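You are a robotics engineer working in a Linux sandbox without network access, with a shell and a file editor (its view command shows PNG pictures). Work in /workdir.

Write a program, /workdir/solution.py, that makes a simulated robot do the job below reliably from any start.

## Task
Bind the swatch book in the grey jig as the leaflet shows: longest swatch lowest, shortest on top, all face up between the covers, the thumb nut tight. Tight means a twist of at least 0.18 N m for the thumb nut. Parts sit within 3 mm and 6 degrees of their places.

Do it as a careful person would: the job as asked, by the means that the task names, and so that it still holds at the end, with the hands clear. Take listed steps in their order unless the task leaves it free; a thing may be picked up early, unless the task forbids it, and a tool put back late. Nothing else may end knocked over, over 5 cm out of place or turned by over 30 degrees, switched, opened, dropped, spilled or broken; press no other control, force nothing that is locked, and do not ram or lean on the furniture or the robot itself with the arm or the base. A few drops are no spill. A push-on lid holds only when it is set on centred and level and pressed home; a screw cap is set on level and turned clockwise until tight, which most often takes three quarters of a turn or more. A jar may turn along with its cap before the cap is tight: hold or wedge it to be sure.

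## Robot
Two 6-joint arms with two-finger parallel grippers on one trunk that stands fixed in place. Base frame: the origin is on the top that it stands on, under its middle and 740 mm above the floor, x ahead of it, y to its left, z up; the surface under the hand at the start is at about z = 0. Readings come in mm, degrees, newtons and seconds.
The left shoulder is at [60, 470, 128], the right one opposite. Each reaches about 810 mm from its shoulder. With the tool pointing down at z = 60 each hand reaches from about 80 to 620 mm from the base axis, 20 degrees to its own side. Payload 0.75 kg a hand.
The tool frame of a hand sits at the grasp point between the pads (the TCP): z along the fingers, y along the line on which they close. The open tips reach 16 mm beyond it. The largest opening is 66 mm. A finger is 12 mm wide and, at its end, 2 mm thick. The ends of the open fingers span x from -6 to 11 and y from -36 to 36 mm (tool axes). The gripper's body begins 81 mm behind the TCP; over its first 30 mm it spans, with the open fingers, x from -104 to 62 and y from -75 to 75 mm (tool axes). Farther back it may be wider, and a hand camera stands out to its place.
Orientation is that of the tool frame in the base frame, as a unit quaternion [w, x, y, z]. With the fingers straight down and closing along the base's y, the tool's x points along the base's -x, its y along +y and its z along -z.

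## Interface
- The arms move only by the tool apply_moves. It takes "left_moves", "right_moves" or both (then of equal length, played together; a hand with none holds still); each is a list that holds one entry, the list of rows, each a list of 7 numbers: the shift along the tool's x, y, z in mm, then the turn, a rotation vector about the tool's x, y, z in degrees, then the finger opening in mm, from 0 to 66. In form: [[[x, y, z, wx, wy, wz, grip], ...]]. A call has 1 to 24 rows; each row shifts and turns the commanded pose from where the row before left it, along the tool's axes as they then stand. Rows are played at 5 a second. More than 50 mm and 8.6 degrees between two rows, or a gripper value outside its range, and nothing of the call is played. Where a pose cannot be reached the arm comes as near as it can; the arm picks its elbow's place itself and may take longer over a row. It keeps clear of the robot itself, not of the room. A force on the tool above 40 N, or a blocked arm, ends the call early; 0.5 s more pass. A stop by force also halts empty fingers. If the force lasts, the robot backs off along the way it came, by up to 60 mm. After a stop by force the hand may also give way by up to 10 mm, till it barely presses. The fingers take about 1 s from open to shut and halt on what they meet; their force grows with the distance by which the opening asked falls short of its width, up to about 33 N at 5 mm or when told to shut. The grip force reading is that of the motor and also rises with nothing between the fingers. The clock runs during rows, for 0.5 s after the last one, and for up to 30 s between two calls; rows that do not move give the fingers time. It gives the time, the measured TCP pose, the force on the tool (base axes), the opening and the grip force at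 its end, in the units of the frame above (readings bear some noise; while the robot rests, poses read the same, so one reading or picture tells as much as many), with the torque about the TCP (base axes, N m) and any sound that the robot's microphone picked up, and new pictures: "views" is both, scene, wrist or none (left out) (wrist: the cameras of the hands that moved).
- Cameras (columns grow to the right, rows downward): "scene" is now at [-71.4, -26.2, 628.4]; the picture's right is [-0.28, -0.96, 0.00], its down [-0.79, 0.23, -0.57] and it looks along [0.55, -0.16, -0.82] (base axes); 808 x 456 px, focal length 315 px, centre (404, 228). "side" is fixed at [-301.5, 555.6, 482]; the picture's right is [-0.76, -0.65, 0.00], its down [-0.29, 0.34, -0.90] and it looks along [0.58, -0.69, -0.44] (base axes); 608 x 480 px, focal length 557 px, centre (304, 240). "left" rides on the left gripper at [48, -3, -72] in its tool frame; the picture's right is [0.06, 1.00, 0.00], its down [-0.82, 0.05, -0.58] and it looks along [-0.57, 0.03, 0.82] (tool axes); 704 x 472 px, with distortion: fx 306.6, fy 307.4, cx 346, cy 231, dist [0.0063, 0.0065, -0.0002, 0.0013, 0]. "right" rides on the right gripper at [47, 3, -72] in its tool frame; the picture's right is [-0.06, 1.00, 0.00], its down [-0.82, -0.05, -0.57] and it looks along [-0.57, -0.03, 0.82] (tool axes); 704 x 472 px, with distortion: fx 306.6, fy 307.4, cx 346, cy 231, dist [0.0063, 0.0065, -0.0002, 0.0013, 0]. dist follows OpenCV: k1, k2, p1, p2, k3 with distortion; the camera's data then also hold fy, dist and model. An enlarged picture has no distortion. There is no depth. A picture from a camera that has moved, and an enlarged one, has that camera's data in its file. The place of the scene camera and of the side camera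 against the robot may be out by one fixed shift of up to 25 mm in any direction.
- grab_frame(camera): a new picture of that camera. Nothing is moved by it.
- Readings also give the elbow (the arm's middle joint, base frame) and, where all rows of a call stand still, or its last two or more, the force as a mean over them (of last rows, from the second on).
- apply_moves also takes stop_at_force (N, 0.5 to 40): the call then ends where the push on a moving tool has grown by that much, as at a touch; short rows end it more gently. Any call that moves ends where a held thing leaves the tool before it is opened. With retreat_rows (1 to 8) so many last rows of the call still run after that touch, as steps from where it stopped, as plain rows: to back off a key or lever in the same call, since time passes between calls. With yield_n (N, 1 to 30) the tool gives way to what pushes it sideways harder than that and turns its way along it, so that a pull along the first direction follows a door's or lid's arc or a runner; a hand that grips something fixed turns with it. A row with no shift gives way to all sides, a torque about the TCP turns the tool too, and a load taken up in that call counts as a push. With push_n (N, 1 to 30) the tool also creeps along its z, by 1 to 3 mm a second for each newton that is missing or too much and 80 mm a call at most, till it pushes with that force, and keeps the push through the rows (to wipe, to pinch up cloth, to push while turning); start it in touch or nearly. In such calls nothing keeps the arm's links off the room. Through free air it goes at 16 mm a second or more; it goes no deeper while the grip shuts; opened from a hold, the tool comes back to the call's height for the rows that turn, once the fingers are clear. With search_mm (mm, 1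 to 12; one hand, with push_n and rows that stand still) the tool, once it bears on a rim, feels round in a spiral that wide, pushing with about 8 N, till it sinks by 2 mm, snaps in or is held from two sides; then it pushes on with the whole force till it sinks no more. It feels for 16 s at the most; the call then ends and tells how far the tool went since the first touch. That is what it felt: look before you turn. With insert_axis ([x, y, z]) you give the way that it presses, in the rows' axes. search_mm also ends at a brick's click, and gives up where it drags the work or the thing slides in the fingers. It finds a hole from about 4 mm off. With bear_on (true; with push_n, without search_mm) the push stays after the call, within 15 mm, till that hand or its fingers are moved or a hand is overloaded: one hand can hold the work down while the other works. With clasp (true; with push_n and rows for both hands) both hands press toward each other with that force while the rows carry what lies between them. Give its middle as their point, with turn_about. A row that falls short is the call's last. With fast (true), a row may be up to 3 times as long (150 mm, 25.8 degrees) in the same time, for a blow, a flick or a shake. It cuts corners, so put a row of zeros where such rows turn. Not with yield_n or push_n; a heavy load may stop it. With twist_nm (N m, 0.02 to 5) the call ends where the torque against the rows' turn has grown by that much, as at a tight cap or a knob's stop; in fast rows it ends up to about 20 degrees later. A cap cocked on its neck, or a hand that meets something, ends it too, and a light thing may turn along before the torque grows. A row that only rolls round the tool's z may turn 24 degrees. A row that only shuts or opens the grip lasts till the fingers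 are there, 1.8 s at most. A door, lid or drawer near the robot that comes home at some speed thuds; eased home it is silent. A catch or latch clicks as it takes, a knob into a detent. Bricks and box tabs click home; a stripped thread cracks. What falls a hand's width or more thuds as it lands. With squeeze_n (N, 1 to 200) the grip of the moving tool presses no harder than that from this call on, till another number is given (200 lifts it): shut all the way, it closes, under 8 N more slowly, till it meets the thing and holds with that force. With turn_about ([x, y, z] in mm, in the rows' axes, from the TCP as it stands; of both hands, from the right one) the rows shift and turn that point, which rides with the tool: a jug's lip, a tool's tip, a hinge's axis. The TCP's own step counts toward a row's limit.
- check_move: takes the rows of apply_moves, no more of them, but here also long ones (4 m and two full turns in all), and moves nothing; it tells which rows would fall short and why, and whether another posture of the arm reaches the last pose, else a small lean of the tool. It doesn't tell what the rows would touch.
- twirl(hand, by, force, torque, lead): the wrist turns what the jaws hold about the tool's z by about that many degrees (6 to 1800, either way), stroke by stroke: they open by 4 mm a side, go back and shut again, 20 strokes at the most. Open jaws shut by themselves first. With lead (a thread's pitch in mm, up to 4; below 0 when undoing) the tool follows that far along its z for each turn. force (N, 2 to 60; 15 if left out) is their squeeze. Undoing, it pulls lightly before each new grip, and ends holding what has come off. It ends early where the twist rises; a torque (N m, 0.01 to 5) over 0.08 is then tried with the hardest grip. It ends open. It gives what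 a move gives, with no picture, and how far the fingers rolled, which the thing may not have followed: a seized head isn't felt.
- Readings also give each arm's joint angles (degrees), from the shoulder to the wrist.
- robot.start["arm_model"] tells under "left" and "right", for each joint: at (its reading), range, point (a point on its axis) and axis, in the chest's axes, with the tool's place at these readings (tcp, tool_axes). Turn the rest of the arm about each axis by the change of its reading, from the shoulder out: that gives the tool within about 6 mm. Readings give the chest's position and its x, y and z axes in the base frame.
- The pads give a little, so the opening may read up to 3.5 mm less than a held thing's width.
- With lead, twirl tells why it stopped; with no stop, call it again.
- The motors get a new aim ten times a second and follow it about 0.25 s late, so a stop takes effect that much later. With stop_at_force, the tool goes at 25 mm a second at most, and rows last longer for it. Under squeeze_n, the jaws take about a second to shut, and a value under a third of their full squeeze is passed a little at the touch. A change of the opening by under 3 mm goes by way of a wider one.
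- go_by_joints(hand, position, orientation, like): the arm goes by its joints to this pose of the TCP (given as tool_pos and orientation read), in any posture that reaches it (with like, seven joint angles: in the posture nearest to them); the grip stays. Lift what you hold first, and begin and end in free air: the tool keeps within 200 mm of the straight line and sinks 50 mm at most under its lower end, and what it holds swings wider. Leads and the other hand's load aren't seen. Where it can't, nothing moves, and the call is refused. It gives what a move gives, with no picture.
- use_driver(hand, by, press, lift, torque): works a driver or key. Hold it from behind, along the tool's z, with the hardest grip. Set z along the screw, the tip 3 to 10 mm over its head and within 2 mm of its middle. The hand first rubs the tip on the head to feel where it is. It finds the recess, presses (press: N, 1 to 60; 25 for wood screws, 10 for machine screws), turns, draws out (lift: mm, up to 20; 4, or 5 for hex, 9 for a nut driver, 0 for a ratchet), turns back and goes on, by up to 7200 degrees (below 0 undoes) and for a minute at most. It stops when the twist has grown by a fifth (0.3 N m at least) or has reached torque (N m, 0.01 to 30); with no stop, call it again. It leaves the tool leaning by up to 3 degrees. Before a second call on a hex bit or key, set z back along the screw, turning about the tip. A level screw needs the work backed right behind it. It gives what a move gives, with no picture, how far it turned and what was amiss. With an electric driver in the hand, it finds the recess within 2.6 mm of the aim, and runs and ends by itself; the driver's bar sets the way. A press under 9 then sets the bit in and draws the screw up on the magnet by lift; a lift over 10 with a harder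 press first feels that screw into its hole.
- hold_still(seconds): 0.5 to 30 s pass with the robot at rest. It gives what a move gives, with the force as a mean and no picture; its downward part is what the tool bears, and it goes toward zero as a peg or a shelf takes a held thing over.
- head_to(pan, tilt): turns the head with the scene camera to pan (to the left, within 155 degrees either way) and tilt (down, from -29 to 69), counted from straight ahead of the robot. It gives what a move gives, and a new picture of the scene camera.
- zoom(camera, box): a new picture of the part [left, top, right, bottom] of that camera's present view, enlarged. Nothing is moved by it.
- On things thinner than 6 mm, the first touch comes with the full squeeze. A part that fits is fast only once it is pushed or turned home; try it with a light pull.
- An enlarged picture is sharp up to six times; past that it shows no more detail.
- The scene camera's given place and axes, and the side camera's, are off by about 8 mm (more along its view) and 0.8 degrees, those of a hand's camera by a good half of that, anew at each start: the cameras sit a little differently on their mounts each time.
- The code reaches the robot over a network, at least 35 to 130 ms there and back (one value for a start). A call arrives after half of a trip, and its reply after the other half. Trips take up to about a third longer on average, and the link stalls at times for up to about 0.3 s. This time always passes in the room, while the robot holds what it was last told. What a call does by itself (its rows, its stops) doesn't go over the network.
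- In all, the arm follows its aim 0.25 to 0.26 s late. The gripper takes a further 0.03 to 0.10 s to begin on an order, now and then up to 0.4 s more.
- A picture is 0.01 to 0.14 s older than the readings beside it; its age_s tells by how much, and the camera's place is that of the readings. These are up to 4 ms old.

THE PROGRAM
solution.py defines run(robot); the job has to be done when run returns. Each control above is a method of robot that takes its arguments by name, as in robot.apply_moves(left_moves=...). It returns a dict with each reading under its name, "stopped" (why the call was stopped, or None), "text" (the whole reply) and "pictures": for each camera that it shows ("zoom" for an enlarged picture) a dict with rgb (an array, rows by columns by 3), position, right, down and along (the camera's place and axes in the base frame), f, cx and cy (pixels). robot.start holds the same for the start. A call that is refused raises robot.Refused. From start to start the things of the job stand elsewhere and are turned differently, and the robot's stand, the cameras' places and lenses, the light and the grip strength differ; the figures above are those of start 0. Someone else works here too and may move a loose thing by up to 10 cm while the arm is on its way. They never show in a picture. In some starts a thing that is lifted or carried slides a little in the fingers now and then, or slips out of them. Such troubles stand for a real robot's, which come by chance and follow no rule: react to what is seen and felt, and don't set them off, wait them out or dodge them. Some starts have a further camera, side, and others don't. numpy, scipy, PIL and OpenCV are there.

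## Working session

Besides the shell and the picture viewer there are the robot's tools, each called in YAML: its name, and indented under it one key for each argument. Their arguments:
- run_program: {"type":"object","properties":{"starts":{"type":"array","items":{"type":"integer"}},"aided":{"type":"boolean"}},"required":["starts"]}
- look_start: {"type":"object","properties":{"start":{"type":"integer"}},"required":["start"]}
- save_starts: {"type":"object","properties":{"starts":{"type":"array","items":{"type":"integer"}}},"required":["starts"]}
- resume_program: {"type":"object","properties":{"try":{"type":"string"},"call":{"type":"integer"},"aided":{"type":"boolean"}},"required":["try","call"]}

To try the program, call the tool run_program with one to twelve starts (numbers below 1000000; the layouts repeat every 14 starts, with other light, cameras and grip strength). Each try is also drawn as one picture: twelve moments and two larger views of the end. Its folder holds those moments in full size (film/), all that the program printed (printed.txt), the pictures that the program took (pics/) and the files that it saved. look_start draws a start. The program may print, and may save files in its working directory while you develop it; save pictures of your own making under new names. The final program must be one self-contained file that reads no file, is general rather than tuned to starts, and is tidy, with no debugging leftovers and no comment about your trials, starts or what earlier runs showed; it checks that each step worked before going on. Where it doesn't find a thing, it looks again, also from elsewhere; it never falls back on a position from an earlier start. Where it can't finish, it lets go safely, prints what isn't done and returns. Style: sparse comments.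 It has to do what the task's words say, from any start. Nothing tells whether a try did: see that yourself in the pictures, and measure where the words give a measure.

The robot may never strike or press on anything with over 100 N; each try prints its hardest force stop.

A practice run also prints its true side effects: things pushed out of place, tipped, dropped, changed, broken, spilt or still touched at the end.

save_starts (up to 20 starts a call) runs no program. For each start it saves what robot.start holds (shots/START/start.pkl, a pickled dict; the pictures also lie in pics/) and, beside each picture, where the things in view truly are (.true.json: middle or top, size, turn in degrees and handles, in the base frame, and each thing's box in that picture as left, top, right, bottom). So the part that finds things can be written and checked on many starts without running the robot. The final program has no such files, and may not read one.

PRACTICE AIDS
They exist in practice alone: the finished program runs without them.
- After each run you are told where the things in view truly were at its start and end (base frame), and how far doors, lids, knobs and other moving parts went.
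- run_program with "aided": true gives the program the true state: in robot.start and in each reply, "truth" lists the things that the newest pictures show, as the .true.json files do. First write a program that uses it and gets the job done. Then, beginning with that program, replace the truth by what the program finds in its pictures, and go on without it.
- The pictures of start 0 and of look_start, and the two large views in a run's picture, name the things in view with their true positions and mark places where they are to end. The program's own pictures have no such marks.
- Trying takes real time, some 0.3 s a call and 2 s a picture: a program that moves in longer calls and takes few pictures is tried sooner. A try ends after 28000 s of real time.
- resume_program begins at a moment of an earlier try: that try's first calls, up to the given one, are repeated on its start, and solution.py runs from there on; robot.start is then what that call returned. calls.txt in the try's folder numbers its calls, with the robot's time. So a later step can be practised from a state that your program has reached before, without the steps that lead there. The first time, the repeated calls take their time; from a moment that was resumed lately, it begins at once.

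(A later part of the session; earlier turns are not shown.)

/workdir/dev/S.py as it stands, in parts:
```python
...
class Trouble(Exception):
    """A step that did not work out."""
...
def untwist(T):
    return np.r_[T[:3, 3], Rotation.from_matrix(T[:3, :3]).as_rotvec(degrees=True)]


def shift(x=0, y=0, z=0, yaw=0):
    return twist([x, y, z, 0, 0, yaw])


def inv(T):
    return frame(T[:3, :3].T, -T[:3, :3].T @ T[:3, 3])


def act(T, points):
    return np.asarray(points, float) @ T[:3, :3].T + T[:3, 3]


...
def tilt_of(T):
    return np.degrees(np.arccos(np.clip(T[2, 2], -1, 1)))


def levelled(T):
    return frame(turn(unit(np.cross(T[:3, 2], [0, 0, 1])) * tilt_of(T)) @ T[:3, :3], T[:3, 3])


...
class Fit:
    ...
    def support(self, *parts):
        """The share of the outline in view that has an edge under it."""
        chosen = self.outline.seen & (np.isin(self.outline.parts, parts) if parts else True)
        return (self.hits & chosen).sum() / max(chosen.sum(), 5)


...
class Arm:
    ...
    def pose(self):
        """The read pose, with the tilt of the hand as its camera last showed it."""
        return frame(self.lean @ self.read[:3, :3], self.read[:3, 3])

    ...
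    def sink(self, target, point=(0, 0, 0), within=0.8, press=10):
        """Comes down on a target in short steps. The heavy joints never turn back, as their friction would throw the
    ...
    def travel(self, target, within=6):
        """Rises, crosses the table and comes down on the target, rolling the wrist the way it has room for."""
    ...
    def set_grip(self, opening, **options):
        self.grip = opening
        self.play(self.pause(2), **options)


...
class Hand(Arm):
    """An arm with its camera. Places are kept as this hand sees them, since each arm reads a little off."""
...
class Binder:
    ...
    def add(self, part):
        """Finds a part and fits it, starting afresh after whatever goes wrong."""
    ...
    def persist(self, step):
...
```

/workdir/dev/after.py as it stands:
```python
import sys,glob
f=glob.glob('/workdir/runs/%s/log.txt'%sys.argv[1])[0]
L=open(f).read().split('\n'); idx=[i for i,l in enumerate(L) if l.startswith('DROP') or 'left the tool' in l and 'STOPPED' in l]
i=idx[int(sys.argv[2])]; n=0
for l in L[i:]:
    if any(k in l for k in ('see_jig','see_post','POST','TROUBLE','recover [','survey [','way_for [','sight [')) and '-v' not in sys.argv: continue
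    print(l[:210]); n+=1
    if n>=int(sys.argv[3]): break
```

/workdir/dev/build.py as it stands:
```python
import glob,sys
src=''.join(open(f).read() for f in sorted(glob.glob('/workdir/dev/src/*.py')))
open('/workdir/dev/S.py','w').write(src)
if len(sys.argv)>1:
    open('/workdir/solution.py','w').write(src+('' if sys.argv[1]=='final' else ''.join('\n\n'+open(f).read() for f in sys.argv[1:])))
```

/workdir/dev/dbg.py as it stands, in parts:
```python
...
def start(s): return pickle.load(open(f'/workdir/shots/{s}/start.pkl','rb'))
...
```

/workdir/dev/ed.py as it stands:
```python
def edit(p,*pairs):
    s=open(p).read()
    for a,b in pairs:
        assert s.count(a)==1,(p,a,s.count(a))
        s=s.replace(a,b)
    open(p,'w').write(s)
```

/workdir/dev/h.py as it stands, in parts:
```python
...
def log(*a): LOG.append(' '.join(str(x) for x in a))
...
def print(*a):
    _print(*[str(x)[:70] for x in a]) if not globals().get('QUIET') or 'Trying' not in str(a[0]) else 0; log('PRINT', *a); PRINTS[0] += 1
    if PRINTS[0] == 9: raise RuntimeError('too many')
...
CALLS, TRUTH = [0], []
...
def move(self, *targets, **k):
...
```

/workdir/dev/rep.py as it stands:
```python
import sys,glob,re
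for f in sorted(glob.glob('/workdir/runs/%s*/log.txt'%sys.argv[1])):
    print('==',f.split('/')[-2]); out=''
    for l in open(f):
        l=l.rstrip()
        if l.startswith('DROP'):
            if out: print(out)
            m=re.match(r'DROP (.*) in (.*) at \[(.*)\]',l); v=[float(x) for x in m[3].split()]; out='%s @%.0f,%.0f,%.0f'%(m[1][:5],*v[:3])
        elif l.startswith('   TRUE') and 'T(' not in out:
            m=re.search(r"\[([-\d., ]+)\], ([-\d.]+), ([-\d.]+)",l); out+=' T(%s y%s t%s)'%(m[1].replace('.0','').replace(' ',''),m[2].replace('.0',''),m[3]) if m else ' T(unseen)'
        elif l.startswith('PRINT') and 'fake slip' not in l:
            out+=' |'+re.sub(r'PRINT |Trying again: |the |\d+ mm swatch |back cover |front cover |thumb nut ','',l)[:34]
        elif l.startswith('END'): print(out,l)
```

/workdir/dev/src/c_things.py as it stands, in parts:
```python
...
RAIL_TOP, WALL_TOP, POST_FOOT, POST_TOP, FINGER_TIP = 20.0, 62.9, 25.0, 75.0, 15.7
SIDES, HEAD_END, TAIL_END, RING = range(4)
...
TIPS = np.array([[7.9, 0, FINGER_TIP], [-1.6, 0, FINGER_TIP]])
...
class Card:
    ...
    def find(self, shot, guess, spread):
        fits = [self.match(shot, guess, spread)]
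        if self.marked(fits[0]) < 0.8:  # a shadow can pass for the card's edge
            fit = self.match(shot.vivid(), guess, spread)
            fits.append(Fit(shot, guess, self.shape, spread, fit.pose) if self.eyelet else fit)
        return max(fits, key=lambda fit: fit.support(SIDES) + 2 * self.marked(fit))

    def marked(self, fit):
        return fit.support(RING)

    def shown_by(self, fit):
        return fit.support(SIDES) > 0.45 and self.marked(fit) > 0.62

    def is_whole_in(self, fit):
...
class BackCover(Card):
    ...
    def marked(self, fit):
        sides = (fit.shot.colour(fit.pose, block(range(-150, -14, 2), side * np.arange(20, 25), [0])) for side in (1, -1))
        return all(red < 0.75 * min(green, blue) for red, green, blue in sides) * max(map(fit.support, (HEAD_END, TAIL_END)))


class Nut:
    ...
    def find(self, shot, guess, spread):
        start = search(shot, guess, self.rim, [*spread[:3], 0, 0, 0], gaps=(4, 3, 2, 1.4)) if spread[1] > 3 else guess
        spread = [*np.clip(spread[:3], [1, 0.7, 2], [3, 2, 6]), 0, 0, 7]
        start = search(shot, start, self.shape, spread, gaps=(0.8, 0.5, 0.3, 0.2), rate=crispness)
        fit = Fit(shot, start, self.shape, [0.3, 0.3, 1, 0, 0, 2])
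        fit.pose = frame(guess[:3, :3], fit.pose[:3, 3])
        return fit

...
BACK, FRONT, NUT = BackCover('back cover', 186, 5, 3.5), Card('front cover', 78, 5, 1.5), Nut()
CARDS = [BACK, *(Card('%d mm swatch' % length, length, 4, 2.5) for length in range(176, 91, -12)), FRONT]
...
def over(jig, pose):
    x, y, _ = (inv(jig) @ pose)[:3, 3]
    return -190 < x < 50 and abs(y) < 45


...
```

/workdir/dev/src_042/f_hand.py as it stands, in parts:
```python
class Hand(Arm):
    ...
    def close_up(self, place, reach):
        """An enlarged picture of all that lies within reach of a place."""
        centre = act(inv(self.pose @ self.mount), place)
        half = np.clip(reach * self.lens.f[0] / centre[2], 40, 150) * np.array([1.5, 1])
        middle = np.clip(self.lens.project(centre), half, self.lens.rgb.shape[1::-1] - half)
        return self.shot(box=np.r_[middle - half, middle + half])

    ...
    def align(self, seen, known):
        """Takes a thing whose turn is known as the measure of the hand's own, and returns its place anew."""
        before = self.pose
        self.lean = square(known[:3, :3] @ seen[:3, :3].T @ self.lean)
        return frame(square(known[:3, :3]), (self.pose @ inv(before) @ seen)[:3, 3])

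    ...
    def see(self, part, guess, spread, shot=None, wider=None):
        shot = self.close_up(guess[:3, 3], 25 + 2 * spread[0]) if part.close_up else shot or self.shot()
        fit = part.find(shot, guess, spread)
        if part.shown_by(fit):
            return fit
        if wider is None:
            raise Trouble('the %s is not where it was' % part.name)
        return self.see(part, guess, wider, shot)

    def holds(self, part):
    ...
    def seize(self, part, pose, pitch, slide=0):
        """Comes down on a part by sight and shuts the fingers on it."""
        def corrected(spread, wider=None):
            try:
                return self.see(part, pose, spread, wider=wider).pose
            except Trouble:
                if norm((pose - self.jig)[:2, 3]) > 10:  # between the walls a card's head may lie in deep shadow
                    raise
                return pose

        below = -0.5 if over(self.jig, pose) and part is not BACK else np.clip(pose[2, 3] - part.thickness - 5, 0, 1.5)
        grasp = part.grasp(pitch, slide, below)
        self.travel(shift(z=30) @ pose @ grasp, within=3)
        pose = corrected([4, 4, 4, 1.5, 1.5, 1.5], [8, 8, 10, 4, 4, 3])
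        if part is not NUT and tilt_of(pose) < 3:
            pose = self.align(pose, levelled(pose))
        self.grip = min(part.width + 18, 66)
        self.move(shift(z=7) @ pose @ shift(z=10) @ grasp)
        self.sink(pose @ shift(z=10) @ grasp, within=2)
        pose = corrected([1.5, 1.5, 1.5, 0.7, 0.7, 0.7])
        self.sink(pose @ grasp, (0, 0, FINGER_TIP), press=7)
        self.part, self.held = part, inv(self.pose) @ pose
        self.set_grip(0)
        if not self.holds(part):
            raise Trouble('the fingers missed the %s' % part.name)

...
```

```bash
cd /workdir/dev; python3 - <<'E'
from ed import edit
edit('src/f_hand.py',
('''        shot = self.close_up(guess[:3, 3], 25 + 2 * spread[0]) if part.close_up else shot or self.shot()
        fit = part.find(shot, guess, spread)
        if part.shown_by(fit):
            return fit
        if wider is None:
            raise Trouble('the %s is not where it was' % part.name)
        return self.see(part, guess, wider, shot)
''','''        """Measures a part near a guess. If the match is not a clear one, it also searches wider."""
        fits = []
        for reach in [spread, wider] if wider else [spread]:
            shot = self.close_up(guess[:3, 3], 25 + 2 * reach[0]) if part.close_up else shot or self.shot()
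            fit = part.find(shot, guess, reach)
            if part.shown_by(fit) and (not fits or part.merit(fit) > part.merit(fits[0]) + 0.1):
                fits.append(fit)
            if fits and part.merit(fits[0]) > 0.85:
                break
        if not fits:
            raise Trouble('the %s is not where it was' % part.name)
        return fits[-1]
'''),
('''np.clip(pose[2, 3] - part.thickness - 5, 0, 1.5)
        grasp = part.grasp(pitch, slide, below)
''','''max(pose[2, 3] - part.thickness - 5, 0)
        grasp, tips = part.grasp(pitch, slide, 0 if part is NUT else below), (0, 0, FINGER_TIP)
'''),
('''        self.sink(pose @ grasp, (0, 0, FINGER_TIP), press=7)
''','''        if not self.sink(pose @ grasp, tips, press=7) and part is not NUT:
            depth = -act(inv(pose) @ self.pose, TIPS)[:, 2].min()
            if depth < -1.5:
                raise Trouble('there is no room for the fingers beside the %s' % part.name)
            if depth < part.thickness - 1:  # beside a leaning card, the low finger meets the table too soon
                self.set_grip(part.width + 2)
                self.sink(pose @ grasp, tips, within=3, press=4)
'''))
edit('src/c_things.py',
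('''        return max(fits, key=lambda fit: fit.support(SIDES) + 2 * self.marked(fit))

''','''        return max(fits, key=self.merit)

    def merit(self, fit):
        return (fit.support(SIDES) + 2 * self.marked(fit)) / 3

'''),
('''    def shown_by(self, fit):
        return fit.support(1) > 0.45
''','''    def merit(self, fit):
        return min(2 * fit.support(1), 1)

    def shown_by(self, fit):
        return fit.support(1) > 0.45
'''))
E
grep -n "below" src/*.py; ls exp* 2>/dev/null; cat exp1.py 2>/dev/null | head -20
```

```text
src/c_things.py:80:    def grasp(self, pitch=0, slide=0, below=5):
src/c_things.py:83:        heel = shift(self.heel + slide, 0, -self.thickness - min(self.bite, below))
src/c_things.py:126:    def grasp(self, pitch=0, slide=0, below=0):
src/c_things.py:128:        return shift(yaw=slide) @ shift(0.8, 0, 5.5 - below - self.thickness + FINGER_TIP) @ DOWN
src/f_hand.py:109:        below = -0.5 if over(self.jig, pose) and part is not BACK else max(pose[2, 3] - part.thickness - 5, 0)
src/f_hand.py:110:        grasp, tips = part.grasp(pitch, slide, 0 if part is NUT else below), (0, 0, FINGER_TIP)
src/g_job.py:323:        grasp, pads = shift(*nut[:3, 3], yaw_of(hand.pose @ DOWN)) @ NUT.grasp(below=1.5 * firm), (0, 0, 10)
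src/g_job.py:328:        grasp = nut @ NUT.grasp(below=3 * firm)
```

```bash
cd /workdir/dev; cat > drop2.py <<'E'
QUIET = True
DROP = dict(done=set(), rng=None)
NAMES = dict(zip([p.name for p in CARDS + [NUT]], ['back cover'] + [c + ' swatch' for c in 'grey blue green yellow orange pink purple white'.split()] + ['front cover', 'thumb nut']))
_seize2 = Hand.seize
def seize2(self, part, *a, **k):
    _seize2(self, part, *a, **k)
    if DROP['rng'] is None: DROP['rng'] = np.random.default_rng(int(abs(self.robot.start['left_tool_pos'][0] * 1000 + self.robot.start['right_tool_pos'][1] * 10)) + SEED)
    if part.name not in DROP['done'] and WHICH(part):
        rng = DROP['rng']; DROP['done'].add(part.name)
        self.move(shift(z=rng.uniform(*HEIGHT)) @ self.pose @ shift(rng.uniform(-12, 12), rng.choice([-1, 1]) * rng.uniform(*ASIDE), 0, rng.uniform(-6, 6)))
        DROP['last'] = NAMES[part.name]
        log('DROP', part.name, 'in', 'lift', 'at', untwist(inv(self.jig) @ self.pose @ self.held), 'call', CALLS[0])
        self.set_grip(66); self.part = None
        raise Trouble('fake slip')
Hand.seize = seize2
_survey2 = Binder.survey
def survey2(self):
    _survey2(self)
    cv2.imwrite('plan%02d.jpg' % self.surveys, self.plan.rgb.clip(0, 255).astype(np.uint8)[..., ::-1])
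    if DROP.get('last'): log('   TRUE', [(t['name'], t['centre'], t['yaw'], t['tilt']) for t in TRUTH if t['name'] == DROP['last']])
    log('   MAP %d' % self.surveys)
Binder.survey = survey2
_fetch2 = Binder.fetch
def fetch2(self, part, place, missed, failed):
    try: return _fetch2(self, part, place, missed, failed)
    except Trouble as t:
        if 'fake' in str(t): failed.clear()
        raise
Binder.fetch = fetch2
def experiment(robot):
    b = Binder(robot); b.persist(b.prepare)
    for part in CARDS[:UPTO]: b.add(part)
    print('done')
SEED, HEIGHT, ASIDE, UPTO, WHICH = 0, (15, 40), (20, 36), 3, lambda part: True
E
python3 build.py h.py drop2.py
```

```text
(no output)
```

run_program:
  starts: [7,1,3,13]
  aided: true

```text
start 7: the program ran to its end; ended at 606 s after 359 calls; force stops 0; side effects: none; picture: runs/043_start7/film.png
truly, at the start (base frame, mm): back cover middle [357.0, 229.0, 43.0], turned -2.0 degrees; grey swatch middle [244.0, -258.0, 18.0], turned -87.0 degrees; blue swatch middle [211.0, 238.0, 18.0], turned -87.0 degrees; green swatch middle [227.0, 68.0, 18.0], turned -87.0 degrees; yellow swatch middle [272.0, -426.0, 18.0], turned -87.0 degrees; orange swatch middle [224.0, 324.0, 18.0], turned -87.0 degrees; pink swatch middle [268.0, -171.0, 18.0], turned -87.0 degrees; purple swatch middle [284.0, -340.0, 18.0], turned -87.0 degrees; white swatch middle [252.0, 155.0, 18.0], turned -87.0 degrees; front cover middle [397.0, -188.0, 19.0], turned 168.0 degrees; thumb nut middle [392.0, -350.0, 8.0], turned -85.0 degrees; card rest middle [397.0, -188.0, 8.0], turned 168.0 degrees; card rest middle [246.0, -300.0, 8.0], turned -87.0 degrees; leaflet middle [567.0, 27.0, 133.0], turned -95.0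 degrees; card rest middle [357.0, 229.0, 8.0], turned -2.0 degrees; card rest middle [213.0, 195.0, 8.0], turned -87.0 degrees
truly, at the end (base frame, mm): back cover middle [248.0, -47.0, 47.0], turned -92.0 degrees; grey swatch middle [253.0, -47.0, 27.0], turned -93.0 degrees; blue swatch middle [258.0, -50.0, 31.0], turned -89.0 degrees; green swatch middle [228.0, 95.0, 18.0], turned -88.0 degrees; yellow swatch middle [270.0, -430.0, 18.0], turned -87.0 degrees; orange swatch middle [226.0, 341.0, 18.0], turned -85.0 degrees; pink swatch middle [268.0, -175.0, 18.0], turned -87.0 degrees; purple swatch middle [282.0, -344.0, 18.0], turned -87.0 degrees; white swatch middle [252.0, 181.0, 18.0], turned -87.0 degrees; front cover middle [397.0, -188.0, 19.0], turned 168.0 degrees; thumb nut middle [392.0, -350.0, 8.0], turned -85.0 degrees; card rest middle [397.0, -188.0, 8.0], turned 168.0 degrees; card rest middle [245.0, -304.0, 8.0], turned -87.0 degrees; leaflet middle [567.0, 27.0, 133.0], turned -95.0 degrees; card rest middle [211.0, 219.0, 8.0], turned -86.0 degrees; card rest middle [357.0, 229.0, 8.0], turned -2.0 degrees
done

start 1: the program ran to its end; ended at 387 s after 240 calls; force stops 0; side effects: none; picture: runs/043_start1/film.png
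truly, at the start (base frame, mm): back cover middle [456.0, 215.0, 43.0], turned -25.0 degrees; grey swatch middle [255.0, -198.0, 18.0], turned -108.0 degrees; blue swatch middle [237.0, 327.0, 18.0], turned -101.0 degrees; green swatch middle [211.0, 158.0, 18.0], turned -101.0 degrees; yellow swatch middle [219.0, -365.0, 18.0], turned -108.0 degrees; orange swatch middle [270.0, 407.0, 18.0], turned -101.0 degrees; pink swatch middle [310.0, -126.0, 18.0], turned -108.0 degrees; purple swatch middle [262.0, -290.0, 18.0], turned -108.0 degrees; white swatch middle [257.0, 236.0, 18.0], turned -101.0 degrees; front cover middle [435.0, -200.0, 19.0], turned 167.0 degrees; thumb nut middle [501.0, -196.0, 8.0], turned -80.0 degrees; card rest middle [229.0, 285.0, 8.0], turned -101.0 degrees; card rest middle [456.0, 215.0, 8.0], turned -25.0 degrees; card rest middle [241.0, -238.0, 8.0], turned -108.0 degrees; card rest middle [435.0, -200.0, 8.0], turned 167.0 degrees; leaflet middle [644.0, -35.0, 133.0], turned -90.0 degrees
truly, at the end (base frame, mm): back cover middle [297.0, 0.0, 47.0], turned -90.0 degrees; grey swatch middle [302.0, 0.0, 27.0], turned -90.0 degrees; blue swatch middle [308.0, 1.0, 31.0], turned -90.0 degrees; green swatch middle [212.0, 159.0, 18.0], turned -101.0 degrees; yellow swatch middle [221.0, -361.0, 18.0], turned -108.0 degrees; orange swatch middle [270.0, 407.0, 18.0], turned -100.0 degrees; pink swatch middle [311.0, -122.0, 18.0], turned -108.0 degrees; purple swatch middle [264.0, -285.0, 18.0], turned -108.0 degrees; white swatch middle [257.0, 237.0, 18.0], turned -101.0 degrees; front cover middle [435.0, -200.0, 19.0], turned 167.0 degrees; thumb nut middle [501.0, -196.0, 8.0], turned -80.0 degrees; card rest middle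 [435.0, -200.0, 8.0], turned 167.0 degrees; card rest middle [451.0, 217.0, 8.0], turned -28.0 degrees; card rest middle [243.0, -234.0, 8.0], turned -108.0 degrees; leaflet middle [644.0, -35.0, 133.0], turned -90.0 degrees; card rest middle [229.0, 285.0, 8.0], turned -101.0 degrees
done

start 3: the program ran to its end; ended at 857 s after 547 calls; force stops 0; side effects: none; picture: runs/043_start3/film.png
truly, at the start (base frame, mm): back cover middle [453.0, 165.0, 43.0], turned 0.0 degrees; grey swatch middle [289.0, -230.0, 18.0], turned -96.0 degrees; blue swatch middle [255.0, 295.0, 18.0], turned -75.0 degrees; green swatch middle [305.0, 132.0, 18.0], turned -75.0 degrees; yellow swatch middle [288.0, -401.0, 18.0], turned -96.0 degrees; orange swatch middle [251.0, 382.0, 18.0], turned -75.0 degrees; pink swatch middle [328.0, -149.0, 18.0], turned -96.0 degrees; purple swatch middle [316.0, -318.0, 18.0], turned -96.0 degrees; white swatch middle [312.0, 222.0, 18.0], turned -75.0 degrees; front cover middle [444.0, -172.0, 19.0], turned -163.0 degrees; thumb nut middle [484.0, -252.0, 8.0], turned 87.0 degrees; card rest middle [285.0, -272.0, 8.0], turned -96.0 degrees; card rest middle [453.0, 165.0, 8.0], turned 0.0 degrees; card rest middle [444.0, -172.0, 8.0], turned -163.0 degrees; card rest middle [266.0, 254.0, 8.0], turned -75.0 degrees; leaflet middle [629.0, 49.0, 133.0], turned -84.0 degrees
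truly, at the end (base frame, mm): back cover middle [298.0, -1.0, 47.0], turned -90.0 degrees; grey swatch middle [303.0, -1.0, 27.0], turned -90.0 degrees; blue swatch middle [309.0, -1.0, 31.0], turned -90.0 degrees; green swatch middle [303.0, 134.0, 18.0], turned -73.0 degrees; yellow swatch middle [304.0, -370.0, 18.0], turned -96.0 degrees; orange swatch middle [252.0, 382.0, 18.0], turned -75.0 degrees; pink swatch middle [344.0, -118.0, 18.0], turned -96.0 degrees; purple swatch middle [338.0, -300.0, 18.0], turned -94.0 degrees; white swatch middle [314.0, 238.0, 18.0], turned -73.0 degrees; front cover middle [444.0, -172.0, 19.0], turned -163.0 degrees; thumb nut middle [484.0, -252.0, 8.0], turned 87.0 degrees; card rest middle [453.0, 165.0, 8.0], turned 0.0 degrees; card rest middle [444.0, -172.0, 8.0], turned -163.0 degrees; card rest middle [300.0, -242.0, 8.0], turned -96.0 degrees; card rest middle [267.0, 254.0, 8.0], turned -75.0 degrees; leaflet middle [655.0, 46.0, 133.0], turned -90.0 degrees
done

start 13: the program ran to its end; ended at 425 s after 257 calls; force stops 0; side effects: none; picture: runs/043_start13/film.png
truly, at the start (base frame, mm): back cover middle [444.0, 224.0, 43.0], turned 2.0 degrees; grey swatch middle [225.0, -279.0, 18.0], turned -88.0 degrees; blue swatch middle [263.0, 232.0, 18.0], turned -75.0 degrees; green swatch middle [312.0, 69.0, 18.0], turned -75.0 degrees; yellow swatch middle [250.0, -448.0, 18.0], turned -88.0 degrees; orange swatch middle [258.0, 319.0, 18.0], turned -75.0 degrees; pink swatch middle [251.0, -193.0, 18.0], turned -88.0 degrees; purple swatch middle [264.0, -363.0, 18.0], turned -88.0 degrees; white swatch middle [319.0, 159.0, 18.0], turned -75.0 degrees; front cover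 middle [409.0, -232.0, 19.0], turned 149.0 degrees; thumb nut middle [376.0, -346.0, 8.0], turned -60.0 degrees; card rest middle [274.0, 191.0, 8.0], turned -75.0 degrees; card rest middle [444.0, 224.0, 8.0], turned 2.0 degrees; card rest middle [409.0, -232.0, 8.0], turned 149.0 degrees; card rest middle [226.0, -322.0, 8.0], turned -88.0 degrees; leaflet middle [617.0, -152.0, 133.0], turned -96.0 degrees
truly, at the end (base frame, mm): back cover middle [297.0, -51.0, 47.0], turned -90.0 degrees; grey swatch middle [301.0, -51.0, 27.0], turned -90.0 degrees; blue swatch middle [307.0, -51.0, 31.0], turned -90.0 degrees; green swatch middle [312.0, 69.0, 18.0], turned -75.0 degrees; yellow swatch middle [251.0, -447.0, 18.0], turned -88.0 degrees; orange swatch middle [259.0, 313.0, 18.0], turned -72.0 degrees; pink swatch middle [253.0, -191.0, 18.0], turned -88.0 degrees; purple swatch middle [265.0, -350.0, 18.0], turned -88.0 degrees; white swatch middle [319.0, 159.0, 18.0], turned -75.0 degrees; front cover middle [409.0, -232.0, 19.0], turned 149.0 degrees; thumb nut middle [376.0, -346.0, 8.0], turned -60.0 degrees; card rest middle [409.0, -232.0, 8.0], turned 149.0 degrees; card rest middle [228.0, -320.0, 8.0], turned -88.0 degrees; card rest middle [274.0, 191.0, 8.0], turned -75.0 degrees; leaflet middle [617.0, -152.0, 133.0], turned -96.0 degrees; card rest middle [443.0, 224.0, 8.0], turned 3.0 degrees
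done
```

```bash
cd /workdir/dev; python3 rep.py 043 | cut -c1-420; python3 after.py 043_start3 1 70
```

```text
== 043_start1
back  @148,276,44 T(515,193,30 y-17 t3)
176 m @-48,-192,42 T(262,-165,20 y-112 t5)
164 m @-59,347,49 T(251,361,21 y-102 t5) |done END real 395 calls 240
== 043_start13
back  @78,359,54 T(483,236,36 y2 t24)
176 m @-67,-248,51 T(234,-299,17 y-89 t21)
164 m @-68,324,42 T(248,249,17 y-69 t17) |done END real 424 calls 257
== 043_start3
back  @114,232,39 T(498,154,35 y0 t20) |left hand met something: stopped i
176 m @-26,-262,56 T(280,-260,20 y-92 t4) |fingers missed 176 mm swatch |there is no room for fingers besid |there is no room for fingers besid |there is no room for fingers besid |there is no room for fingers besid
164 m @-58,288,41 T(257,270,15 y-74 t17) |there is no room for fingers besid |there is no room for fingers besid |there is no room for fingers besid |done END real 834 calls 547
== 043_start7
back  @68,354,46 T(403,225,35 y-2 t19)
176 m @-1,-237,37 T(253,-292,20 y-87 t5)
164 m @-38,322,56 T(221,267,15 y-85 t16) |fingers missed 164 mm swatch |is not where it was |done END real 609 calls 359
  STOPPED apply_moves stopped in row 14 (left hand): the held thing left the tool; the commanded pose is now the measured one
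    mv travel/goto miss [268.1  86.   19.3] F [1.2, 0.2, -0.1] w 0.1 part [ 65.5 108.1  93.    7.1   3.2  33.9]
PRINT Trying again: the left hand met something: stopped in row 14 (left hand): the held thing left the tool; the commanded pose is now the measured one
   TRUE [('back cover', [370.0, 81.0, 45.0], -51.0, 2)]
   MAP 3
whereabouts ['back cover'] call 77 t 150
   PLACE [ 57.3 129.1  19.2   3.6   3.3  39.1]
   way left (0, 0) True
  #32 look_for/match back cover [436.2 136.2  13.3  -1.4   4.2  39.6] d [ 7.2  2.2 -4.1 -4.4  2.4  0.5] sup [0.79, 1.0, 0.48]
seize ['left', 'back cover'] call 83 t 168
  #33 corrected/match back cover [430.  130.4  20.5  -1.9   0.9  39.5] d [-9.  -0.5  6.6 -1.6 -2.9 -0.2] sup [0.98, 0.89, 0.0]
    sink seize2/seize True 0.5,0.6,6.8 0.3,-0.6,5.1 -0.4,-1.1,3.5 -0.5,0.3,-1.6 rot [ 0.4 -0.  -0.2] F [0.2, 0.1, 2.0] elbow 77
  #34 corrected/match back cover [429.7 131.2  22.   -0.   -0.2  39.6] d [-0.6 -0.1  0.2 -0.1 -0.2  0.1] sup [1.0, 0.89, 0.0]
    sink seize2/seize True -0.4,0.4,8.2 0.1,0.7,5.1 0.1,-0.2,2.4 0.2,-0.4,1.3 -1.4,1.0,-1.6 -0.4,0.5,-1.8 rot [ 0.2  0.  -0.1] F [-0.7, 0.6, 1.7] elbow 78
put_in ['left'] call 97 t 187
hover ['left'] call 97 t 187
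  #35 see_held/match back cover [374.    2.5  95.3   0.2  -0.3   0.4] d [ 0.9  0.9  0.7 -0.1  0.   0.4] sup [0.93, 0.89, 0.0]
    sink put_in/hover True 1.2,1.1,12.9 -0.4,-1.7,7.5 -0.8,-0.0,2.6 0.7,1.0,0.2 0.3,0.3,-0.8 rot [ 0.1 -0.2  0.2] F [1.0, -0.7, 1.7] elbow 56
    sink fetch/put_in True 0.3,0.3,24.3 0.2,-0.5,16.5 -0.2,-0.9,10.2 0.0,-0.6,5.5 0.2,-0.6,2.3 0.2,-0.5,0.7 rot [ 0.1 -0.1 -0.1] F [0.6, -1.2, 2.7] elbow 59
  #36 see_held/match back cover [372.7   0.8  58.2  -0.   -0.5  -0.4] d [-0.3 -0.   0.2 -0.1 -0.4 -0. ] sup [1.0, 0.89, 0.0]
   PUT [-2.6 -0.5 59.8 -0.  -0.5 -0.2] post [0. 0.]
lower ['left'] call 109 t 199
    sink settle/lower True -1.1,-0.5,32.8 -1.0,0.3,23.4 -0.0,1.1,14.0 -0.7,1.7,7.0 -0.8,1.1,3.0 -0.6,-0.3,2.9 0.3,-0.3,1.0 0.4,-0.2,0.7 rot [-0.4 -1.1  0. ] F [-4.0, 7.3, 5.2] elbow 63
  #37 see_held/match back cover [373.9   1.   24.6  -0.3   0.4  -0.1] d [-0.2 -0.1 -1.6  0.1  1.6  0.1] sup [0.93, 0.89, 0.0]
    mv lower/nudge miss [-3.  -0.2 -0.5] F [-6.8, 8.6, 0.4] w 53.1 part [ 1.  -0.4 25.2 -0.1  0.9  0.2]
inspect ['left', 'back cover'] call 119 t 211
  #41 inspect/match back cover [375.4   0.3  24.    0.1  -0.4  -0.2] d [ 1.5 -1.   0.8  0.1 -0.4  0. ] sup [0.97, 0.83]
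   IN JIG [ 1.5 -1.  25.8  0.1 -0.4  0. ] want z 25.0 post [ 2.1 -1.1]
add ['176 mm swatch'] call 122 t 214
whereabouts ['176 mm swatch'] call 122 t 214
   PLACE [ -12.7 -238.1   20.     0.     0.    -5.8]
   way right (0, 0) True
  #45 look_for/match 176 mm swatch [ 361.2 -245.2   21.5   -0.2   -0.2   -7.2] d [-3.4  1.3  0.1 -0.2 -0.2 -1.2] sup [0.96, 0.5, 1.0, 1.0]
seize ['right', '176 mm swatch'] call 130 t 237
  #46 corrected/match 176 mm swatch [ 360.8 -242.8   21.6    0.9   -0.5   -7.8] d [-0.3  2.   0.7  0.9 -0.4 -0.6] sup [0.99, 0.94, 0.0, 1.0]
    sink seize2/seize True -0.2,-0.1,6.9 0.3,0.3,2.3 0.2,0.2,1.4 -0.6,-0.5,0.2 rot [-0.1  0.2  0.2] F [0.7, -0.1, 1.5] elbow 115
  #47 corrected/match 176 mm swatch [ 360.8 -243.8   21.4    0.1   -0.1   -7.9] d [ 0.4 -0.4  0.1  0.1 -0.1 -0.1] sup [0.99, 0.39, 0.0, 1.0]
    sink seize2/seize True -1.1,0.0,10.1 -0.4,0.1,5.5 0.4,0.5,2.1 0.3,-0.8,1.0 -1.0,0.2,-0.4 -1.2,0.1,-0.5 0.2,0.9,-0.7 rot [-0.2 -0.2 -0.1] F [0.9, 0.4, 1.6] elbow 116
DROP 176 mm swatch in lift at [ -25.6 -261.6   56.    -0.3   -0.2   -3.2] call 145
PRINT Trying again: fake slip
   TRUE [('grey swatch', [280.0, -260.0, 20.0], -92.0, 4)]
   MAP 4
whereabouts ['176 mm swatch'] call 153 t 262
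   PLACE [ -20.7 -263.2   20.     0.     0.    -1.8]
   way right (0, 0) True
  #51 look_for/match 176 mm swatch [ 351.9 -268.9   23.2   -3.5   -0.2   -3.2] d [-4.7  2.8  1.8 -3.5 -0.3 -1.2] sup [0.99, 0.89, 0.88, 1.0]
seize ['right', '176 mm swatch'] call 158 t 278
  #52 corrected/match 176 mm swatch [ 351.3 -265.3   23.2   -0.3   -0.4   -3.8] d [-0.1 -2.9  0.2 -0.3 -0.4 -0.6] sup [1.0, 0.89, 0.0, 1.0]
    sink seize2/seize True 0.8,-0.7,6.8 -0.3,0.1,3.4 -0.4,0.2,0.4 rot [0.2 0.2 0.1] F [0.4, 0.7, 2.0] elbow 118
  #53 corrected/match 176 mm swatch [ 351.3 -266.9   23.4   -0.1   -0.2   -4. ] d [ 0.3 -1.8  0.5 -0.1 -0.2 -0.2] sup [0.99, 0.83, 0.0, 1.0]
    sink seize2/seize False -0.4,2.1,10.2 -0.3,1.3,5.4 0.1,0.6,3.3 0.5,1.1,3.2 0.6,1.2,3.0 0.7,1.2,3.0 0.6,1.1,3.0 rot [ 0.1  0.  -0.2] F [-1.0, -2.7, 7.6] elbow 118
PRINT Trying again: the fingers missed the 176 mm swatch
   TRUE [('grey swatch', [281.0, -249.0, 13.0], -96.0, 13)]
   MAP 5
whereabouts ['176 mm swatch'] call 180 t 305
   PLACE [ -24.7 -253.2   20.     0.     0.    -3.8]
   way right (10, 0) True
  #57 look_for/match 176 mm swatch [ 353.  -262.3   14.8    1.8   -1.2   -7.2] d [ 0.6 -0.4 -6.6  1.8 -1.1 -3.2] sup [0.72, 0.11, 0.75, 0.79]
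  #58 look_for/match 176 mm swatch [ 352.8 -262.3   15.4    2.2   -0.8   -7.1] d [ 0.4 -0.4 -6.   2.2 -0.7 -3.1] sup [0.72, 0.0, 0.62, 0.86]
  #59 fetch/look_for 176 mm swatch [ 353.1 -262.4   14.6    2.2   -1.2   -7.2] d [ 0.7 -0.4 -6.8  2.3 -1.1 -3.2] sup [0.72, 0.11, 0.88, 0.79]
  #60 look_for/match 176 mm swatch [ 352.4 -262.9   15.7   12.3   -1.4   -7. ] d [ 0.  -1.  -5.7 12.4 -0.9 -3. ] sup [0.73, 0.37, 0.86, 1.0]
seize ['right', '176 mm swatch'] call 187 t 325
  #61 corrected/match 176 mm swatch [ 353.1 -263.2   15.2   13.1   -1.8   -7.8] d [ 0.6 -0.4 -0.5  0.8 -0.4 -0.8] sup [0.58, 0.83, 0.0, 1.0]
    sink seize2/seize False -0.8,1.6,9.0 1.5,2.6,8.8 2.0,2.5,8.6 2.6,2.4,8.6 2.9,2.7,8.9 rot [ 0.7 -1.4  0. ] F [-1.4, 0.9, 10.5] elbow 133
  #62 corrected/match 176 mm swatch [ 356.  -262.6   14.9   13.2   -1.9   -7.8] d [ 2.8  0.8 -0.5  0.  -0.1  0. ] sup [0.55, 0.83, 0.0, 1.0]
    sink seize2/seize False -0.1,0.1,19.2 4.3,2.2,19.5 4.5,2.5,19.8 rot [ 1.4 -2.7  0.3] F [-4.5, -2.3, 9.0] elbow 133
PRINT Trying again: there is no room for the fingers beside the 176 mm swatch
   TRUE [('grey swatch', [287.0, -245.0, 13.0], -96.0, 12)]
   MAP 6
whereabouts ['176 mm swatch'] call 205 t 348
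```

```bash
cd /workdir/dev; grep -n "DROP\|PRINT\|way \|TRUE\|sink seize.*False\|SPOT\|STOPPED" /workdir/runs/043_start3/log.txt | cut -c1-200
```

```text
11:   way left (0, 0) True
23:DROP back cover in lift at [114.4 231.9  39.4   0.6   0.3  85.2] call 37
24:PRINT Trying again: fake slip
27:   TRUE [('back cover', [498.0, 154.0, 35.0], 0.0, 20)]
32:   way left (-15, 0) False
38:    sink seize2/seize False 2.0,-1.0,8.2 3.2,0.4,5.9 3.3,0.4,6.0 2.7,0.6,6.3 2.7,0.6,6.3 rot [-0.2  0.7  0. ] F [-1.1, -1.0, 4.3] elbow 52
39:    sink seize2/seize False 2.0,0.9,5.7 2.6,0.7,5.0 2.2,0.8,5.1 2.2,0.8,5.1 rot [-1.   1.3  0.2] F [-4.7, 1.9, 3.9] elbow 52
44:  STOPPED apply_moves stopped in row 14 (left hand): the held thing left the tool; the commanded pose is now the measured one
47:PRINT Trying again: the left hand met something: stopped in row 14 (left hand): the held thing left the tool; the commanded pose is now the measured one
50:   TRUE [('back cover', [370.0, 81.0, 45.0], -51.0, 2)]
55:   way left (0, 0) True
90:   way right (0, 0) True
102:DROP 176 mm swatch in lift at [ -25.6 -261.6   56.    -0.3   -0.2   -3.2] call 145
103:PRINT Trying again: fake slip
106:   TRUE [('grey swatch', [280.0, -260.0, 20.0], -92.0, 4)]
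111:   way right (0, 0) True
122:    sink seize2/seize False -0.4,2.1,10.2 -0.3,1.3,5.4 0.1,0.6,3.3 0.5,1.1,3.2 0.6,1.2,3.0 0.7,1.2,3.0 0.6,1.1,3.0 rot [ 0.1  0.  -0.2] F [-1.0, -2.7, 7.6] elbow 118
124:PRINT Trying again: the fingers missed the 176 mm swatch
127:   TRUE [('grey swatch', [281.0, -249.0, 13.0], -96.0, 13)]
132:   way right (10, 0) True
144:    sink seize2/seize False -0.8,1.6,9.0 1.5,2.6,8.8 2.0,2.5,8.6 2.6,2.4,8.6 2.9,2.7,8.9 rot [ 0.7 -1.4  0. ] F [-1.4, 0.9, 10.5] elbow 133
146:    sink seize2/seize False -0.1,0.1,19.2 4.3,2.2,19.5 4.5,2.5,19.8 rot [ 1.4 -2.7  0.3] F [-4.5, -2.3, 9.0] elbow 133
148:PRINT Trying again: there is no room for the fingers beside the 176 mm swatch
151:   TRUE [('grey swatch', [287.0, -245.0, 13.0], -96.0, 12)]
156:   way right (0, 25) False
163:    sink seize2/seize False -0.4,2.5,6.3 -0.3,1.2,4.6 -0.2,1.3,4.4 0.2,1.1,4.1 0.5,1.2,4.0 0.7,1.1,3.9 0.8,1.3,4.3 rot [-0.1 -0.7  0.1] F [-0.9, 1.9, 10.8] elbow 118
165:    sink seize2/seize False 0.3,0.4,13.9 0.6,0.1,14.1 0.3,-0.0,14.6 rot [ 0.3 -0.8  0.1] F [-0.6, -0.2, 6.9] elbow 118
167:PRINT Trying again: there is no room for the fingers beside the 176 mm swatch
170:   TRUE [('grey swatch', [288.0, -245.0, 13.0], -96.0, 12)]
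175:   way right (0, -35) False
182:    sink seize2/seize False -0.2,1.6,9.3 0.6,1.9,8.8 1.1,2.2,8.8 1.5,2.2,8.8 1.6,2.4,9.2 rot [ 0.5 -0.8 -0. ] F [-0.6, -0.8, 9.4] elbow 130
184:    sink seize2/seize False 0.3,-0.7,18.6 2.6,1.9,19.0 2.9,2.2,19.4 rot [ 1.2 -1.3 -0.2] F [-1.6, -1.5, 11.1] elbow 131
186:PRINT Trying again: there is no room for the fingers beside the 176 mm swatch
189:   TRUE [('grey swatch', [290.0, -243.0, 13.0], -96.0, 12)]
194:   way right (0, 45) False
200:    sink seize2/seize False 0.7,0.6,8.7 0.6,0.7,8.5 0.9,1.0,8.4 1.1,1.2,8.3 1.3,1.6,8.7 rot [ 0.8 -0.7  0.2] F [0.5, -0.6, 11.5] elbow 117
202:    sink seize2/seize False 0.8,0.2,18.8 2.5,1.5,19.1 2.7,1.9,19.5 rot [ 1.6 -1.3 -0. ] F [-0.7, -1.6, 10.0] elbow 117
204:PRINT Trying again: there is no room for the fingers beside the 176 mm swatch
207:   TRUE [('grey swatch', [292.0, -241.0, 13.0], -96.0, 12)]
212:   way right (0, -70) False
221:    sink seize2/seize False -0.9,-3.6,10.6 0.4,-2.0,5.9 -0.3,-1.4,3.7 0.4,-0.4,3.7 1.1,1.3,3.6 1.2,1.3,3.8 rot [ 1.2 -0.6  0.1] F [0.6, -1.0, 7.6] elbow 135
222:    sink seize2/seize False 1.6,1.5,3.7 1.6,1.3,3.2 1.7,1.3,3.1 1.7,1.5,3.2 rot [ 1.4 -0.6 -0.1] F [0.7, 0.8, 5.9] elbow 135
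226:   SPOT [115.   72.5   4.    0.    0.   90. ]
228:   way right (0, 0) True
269:   way left (0, 0) True
281:DROP 164 mm swatch in lift at [-57.5 287.6  41.    0.3  -0.1  17.2] call 372
282:PRINT Trying again: fake slip
285:   TRUE [('blue swatch', [257.0, 270.0, 15.0], -74.0, 17)]
290:   way left (0, 0) True
304:    sink seize2/seize False -0.1,-1.4,10.7 -0.1,-1.3,10.4 0.1,-1.2,10.2 -0.4,-0.1,10.9 rot [ 0.9 -0.  -0.2] F [-3.0, 3.9, 6.7] elbow 117
306:PRINT Trying again: there is no room for the fingers beside the 164 mm swatch
309:   TRUE [('blue swatch', [257.0, 269.0, 15.0], -74.0, 17)]
314:   way left (10, 0) True
328:    sink seize2/seize False 0.0,1.8,6.7 0.6,-0.4,4.5 0.8,-0.8,4.0 1.1,-0.9,3.7 1.3,-1.0,3.5 1.4,-1.1,3.2 1.2,-0.3,3.7 rot [-0.4 -0.1 -0.1] F [-0.3, 1.5, 6.3] elbow 120
330:    sink seize2/seize False 2.2,-3.1,13.3 2.6,-2.7,12.9 2.9,-2.7,12.7 2.7,-2.2,13.2 rot [-0.3 -0.5 -0.2] F [1.1, 0.1, 7.9] elbow 120
332:PRINT Trying again: there is no room for the fingers beside the 164 mm swatch
335:   TRUE [('blue swatch', [258.0, 269.0, 16.0], -74.0, 17)]
340:   way left (0, 25) False
349:    sink seize2/seize False -1.5,-1.3,6.4 0.0,-1.0,5.4 0.7,-1.3,4.7 0.7,-1.3,4.5 0.9,-1.3,4.4 1.0,-0.9,4.8 rot [ 0.3 -0.9 -0.3] F [-0.7, 2.0, 7.8] elbow 114
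351:    sink seize2/seize False 2.3,-4.2,14.7 2.6,-4.0,14.2 2.9,-4.1,14.2 2.7,-3.5,14.7 rot [ 0.3 -2.  -0.4] F [-1.2, 2.3, 7.7] elbow 114
353:PRINT Trying again: there is no room for the fingers beside the 164 mm swatch
356:   TRUE [('blue swatch', [258.0, 270.0, 16.0], -74.0, 18)]
361:   way left (0, -35) False
367:    sink seize2/seize False 1.8,-7.7,8.7 -0.2,-2.2,5.5 -0.2,-2.0,4.4 0.1,-2.1,2.9 0.0,-2.0,2.7 -0.1,-2.1,2.8 -0.1,-2.1,3.0 rot [ 1.1 -1.  -0.1] F [0.4, -1.0, 7.2] elbow 120
368:    sink seize2/seize False 0.0,-2.5,2.8 -0.4,-1.2,2.0 -0.4,-0.8,1.6 -0.1,-0.9,1.4 -0.2,-0.9,1.4 -0.2,-0.9,1.5 rot [ 1.8 -1.6 -0.1] F [1.9, -0.9, 5.8] elbow 121
372:   SPOT [ 126.5 -110.5    4.     0.     0.   -80. ]
374:   way right (0, 0) True
406:PRINT done
```

View /workdir/runs/043_start3/film.png

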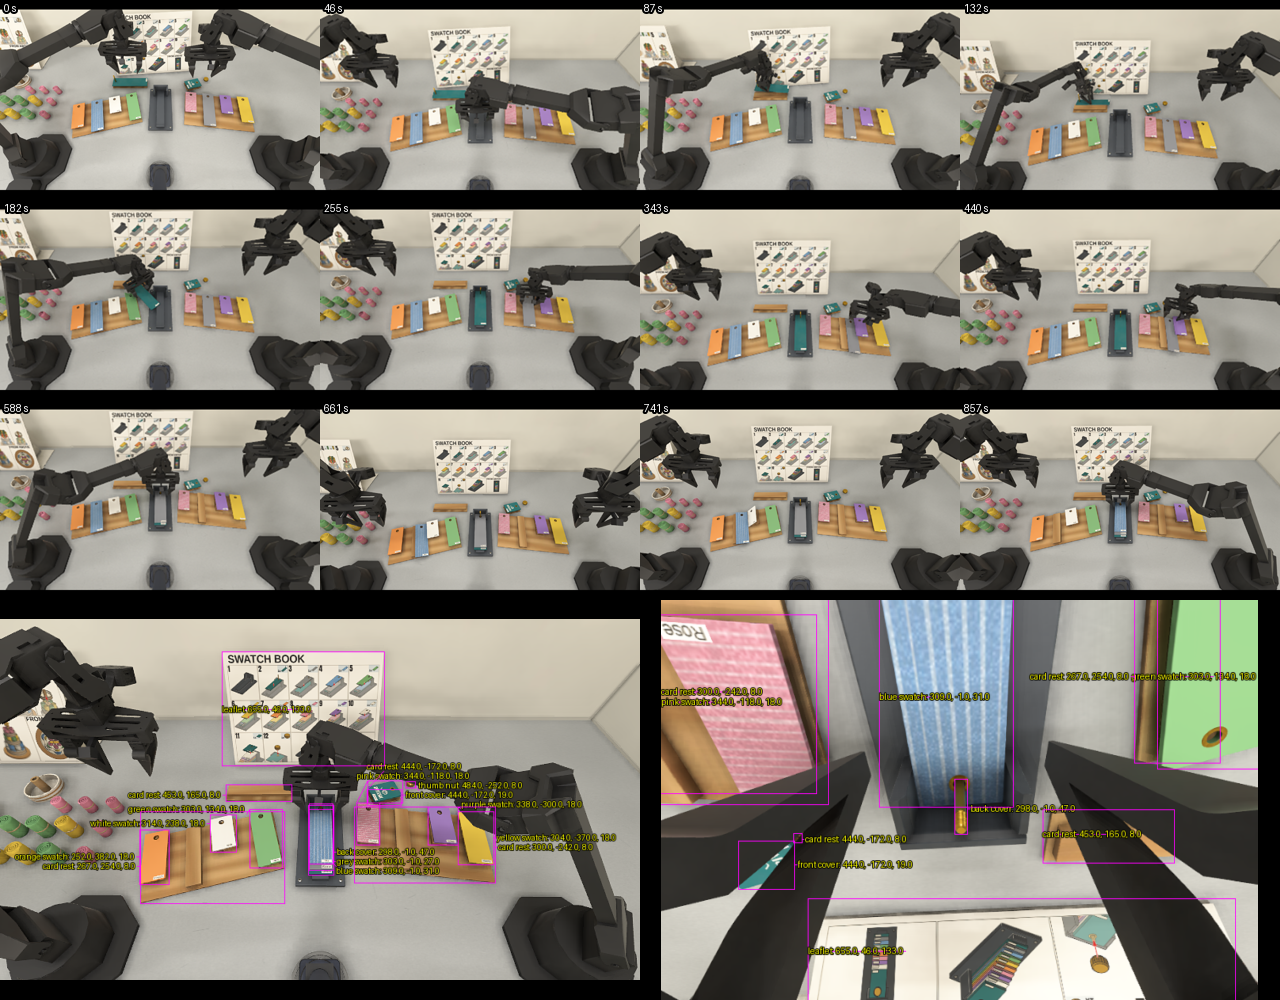

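```bash
cd /workdir/dev; python3 - <<'E'
from ed import edit
s=open('src/f_hand.py').read()
a=s.index("        below = -0.5 if over"); b=s.index("        self.part, self.held = part, inv(self.pose) @ pose")
s=s[:a]+'''        def come_down(height, **options):
            """How far the tips end above their mark, if something holds them up."""
            target = pose @ shift(z=height) @ grasp
            if self.sink(target, (0, 0, FINGER_TIP), **options):
                return 0
            return (inv(pose) @ self.pose)[2, 3] - grasp[2, 3] - height

        below = -0.5 if over(self.jig, pose) and part is not BACK else np.clip(pose[2, 3] - part.thickness - 5, 0, part.bite)
        grasp = part.grasp(pitch, slide, below)
        self.travel(shift(z=30) @ pose @ grasp, within=3)
        pose = corrected([4, 4, 4, 1.5, 1.5, 1.5], [8, 8, 10, 4, 4, 3])
        if part is not NUT and tilt_of(pose) < 3:
            pose = self.align(pose, levelled(pose))
        self.grip = min(part.width + 18, 66)
        self.move(shift(z=7) @ pose @ shift(z=10) @ grasp)
        depth = part.thickness + below - 10 - come_down(10, within=2)
        if depth > part.thickness + below - 13:
            pose = corrected([1.5, 1.5, 1.5, 0.7, 0.7, 0.7])
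            depth = part.thickness + below - come_down(0, press=7)
'''+s[b:]
E
sed -n 96,130p src/f_hand.py
```

```text
        self.held = inv(self.pose) @ fit.pose
        return norm((self.held - before)[:3, 3])

    def seize(self, part, pose, pitch, slide=0):
        """Comes down on a part by sight and shuts the fingers on it."""
        def corrected(spread, wider=None):
            try:
                return self.see(part, pose, spread, wider=wider).pose
            except Trouble:
                if norm((pose - self.jig)[:2, 3]) > 10:  # between the walls a card's head may lie in deep shadow
                    raise
                return pose

        below = -0.5 if over(self.jig, pose) and part is not BACK else max(pose[2, 3] - part.thickness - 5, 0)
        grasp, tips = part.grasp(pitch, slide, 0 if part is NUT else below), (0, 0, FINGER_TIP)
        self.travel(shift(z=30) @ pose @ grasp, within=3)
        pose = corrected([4, 4, 4, 1.5, 1.5, 1.5], [8, 8, 10, 4, 4, 3])
        if part is not NUT and tilt_of(pose) < 3:
            pose = self.align(pose, levelled(pose))
        self.grip = min(part.width + 18, 66)
        self.move(shift(z=7) @ pose @ shift(z=10) @ grasp)
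        self.sink(pose @ shift(z=10) @ grasp, within=2)
        pose = corrected([1.5, 1.5, 1.5, 0.7, 0.7, 0.7])
        if not self.sink(pose @ grasp, tips, press=7) and part is not NUT:
            depth = -act(inv(pose) @ self.pose, TIPS)[:, 2].min()
            if depth < -1.5:
                raise Trouble('there is no room for the fingers beside the %s' % part.name)
            if depth < part.thickness - 1:  # beside a leaning card, the low finger meets the table too soon
                self.set_grip(part.width + 2)
                self.sink(pose @ grasp, tips, within=3, press=4)
        self.part, self.held = part, inv(self.pose) @ pose
        self.set_grip(0)
        if not self.holds(part):
            raise Trouble('the fingers missed the %s' % part.name)
```

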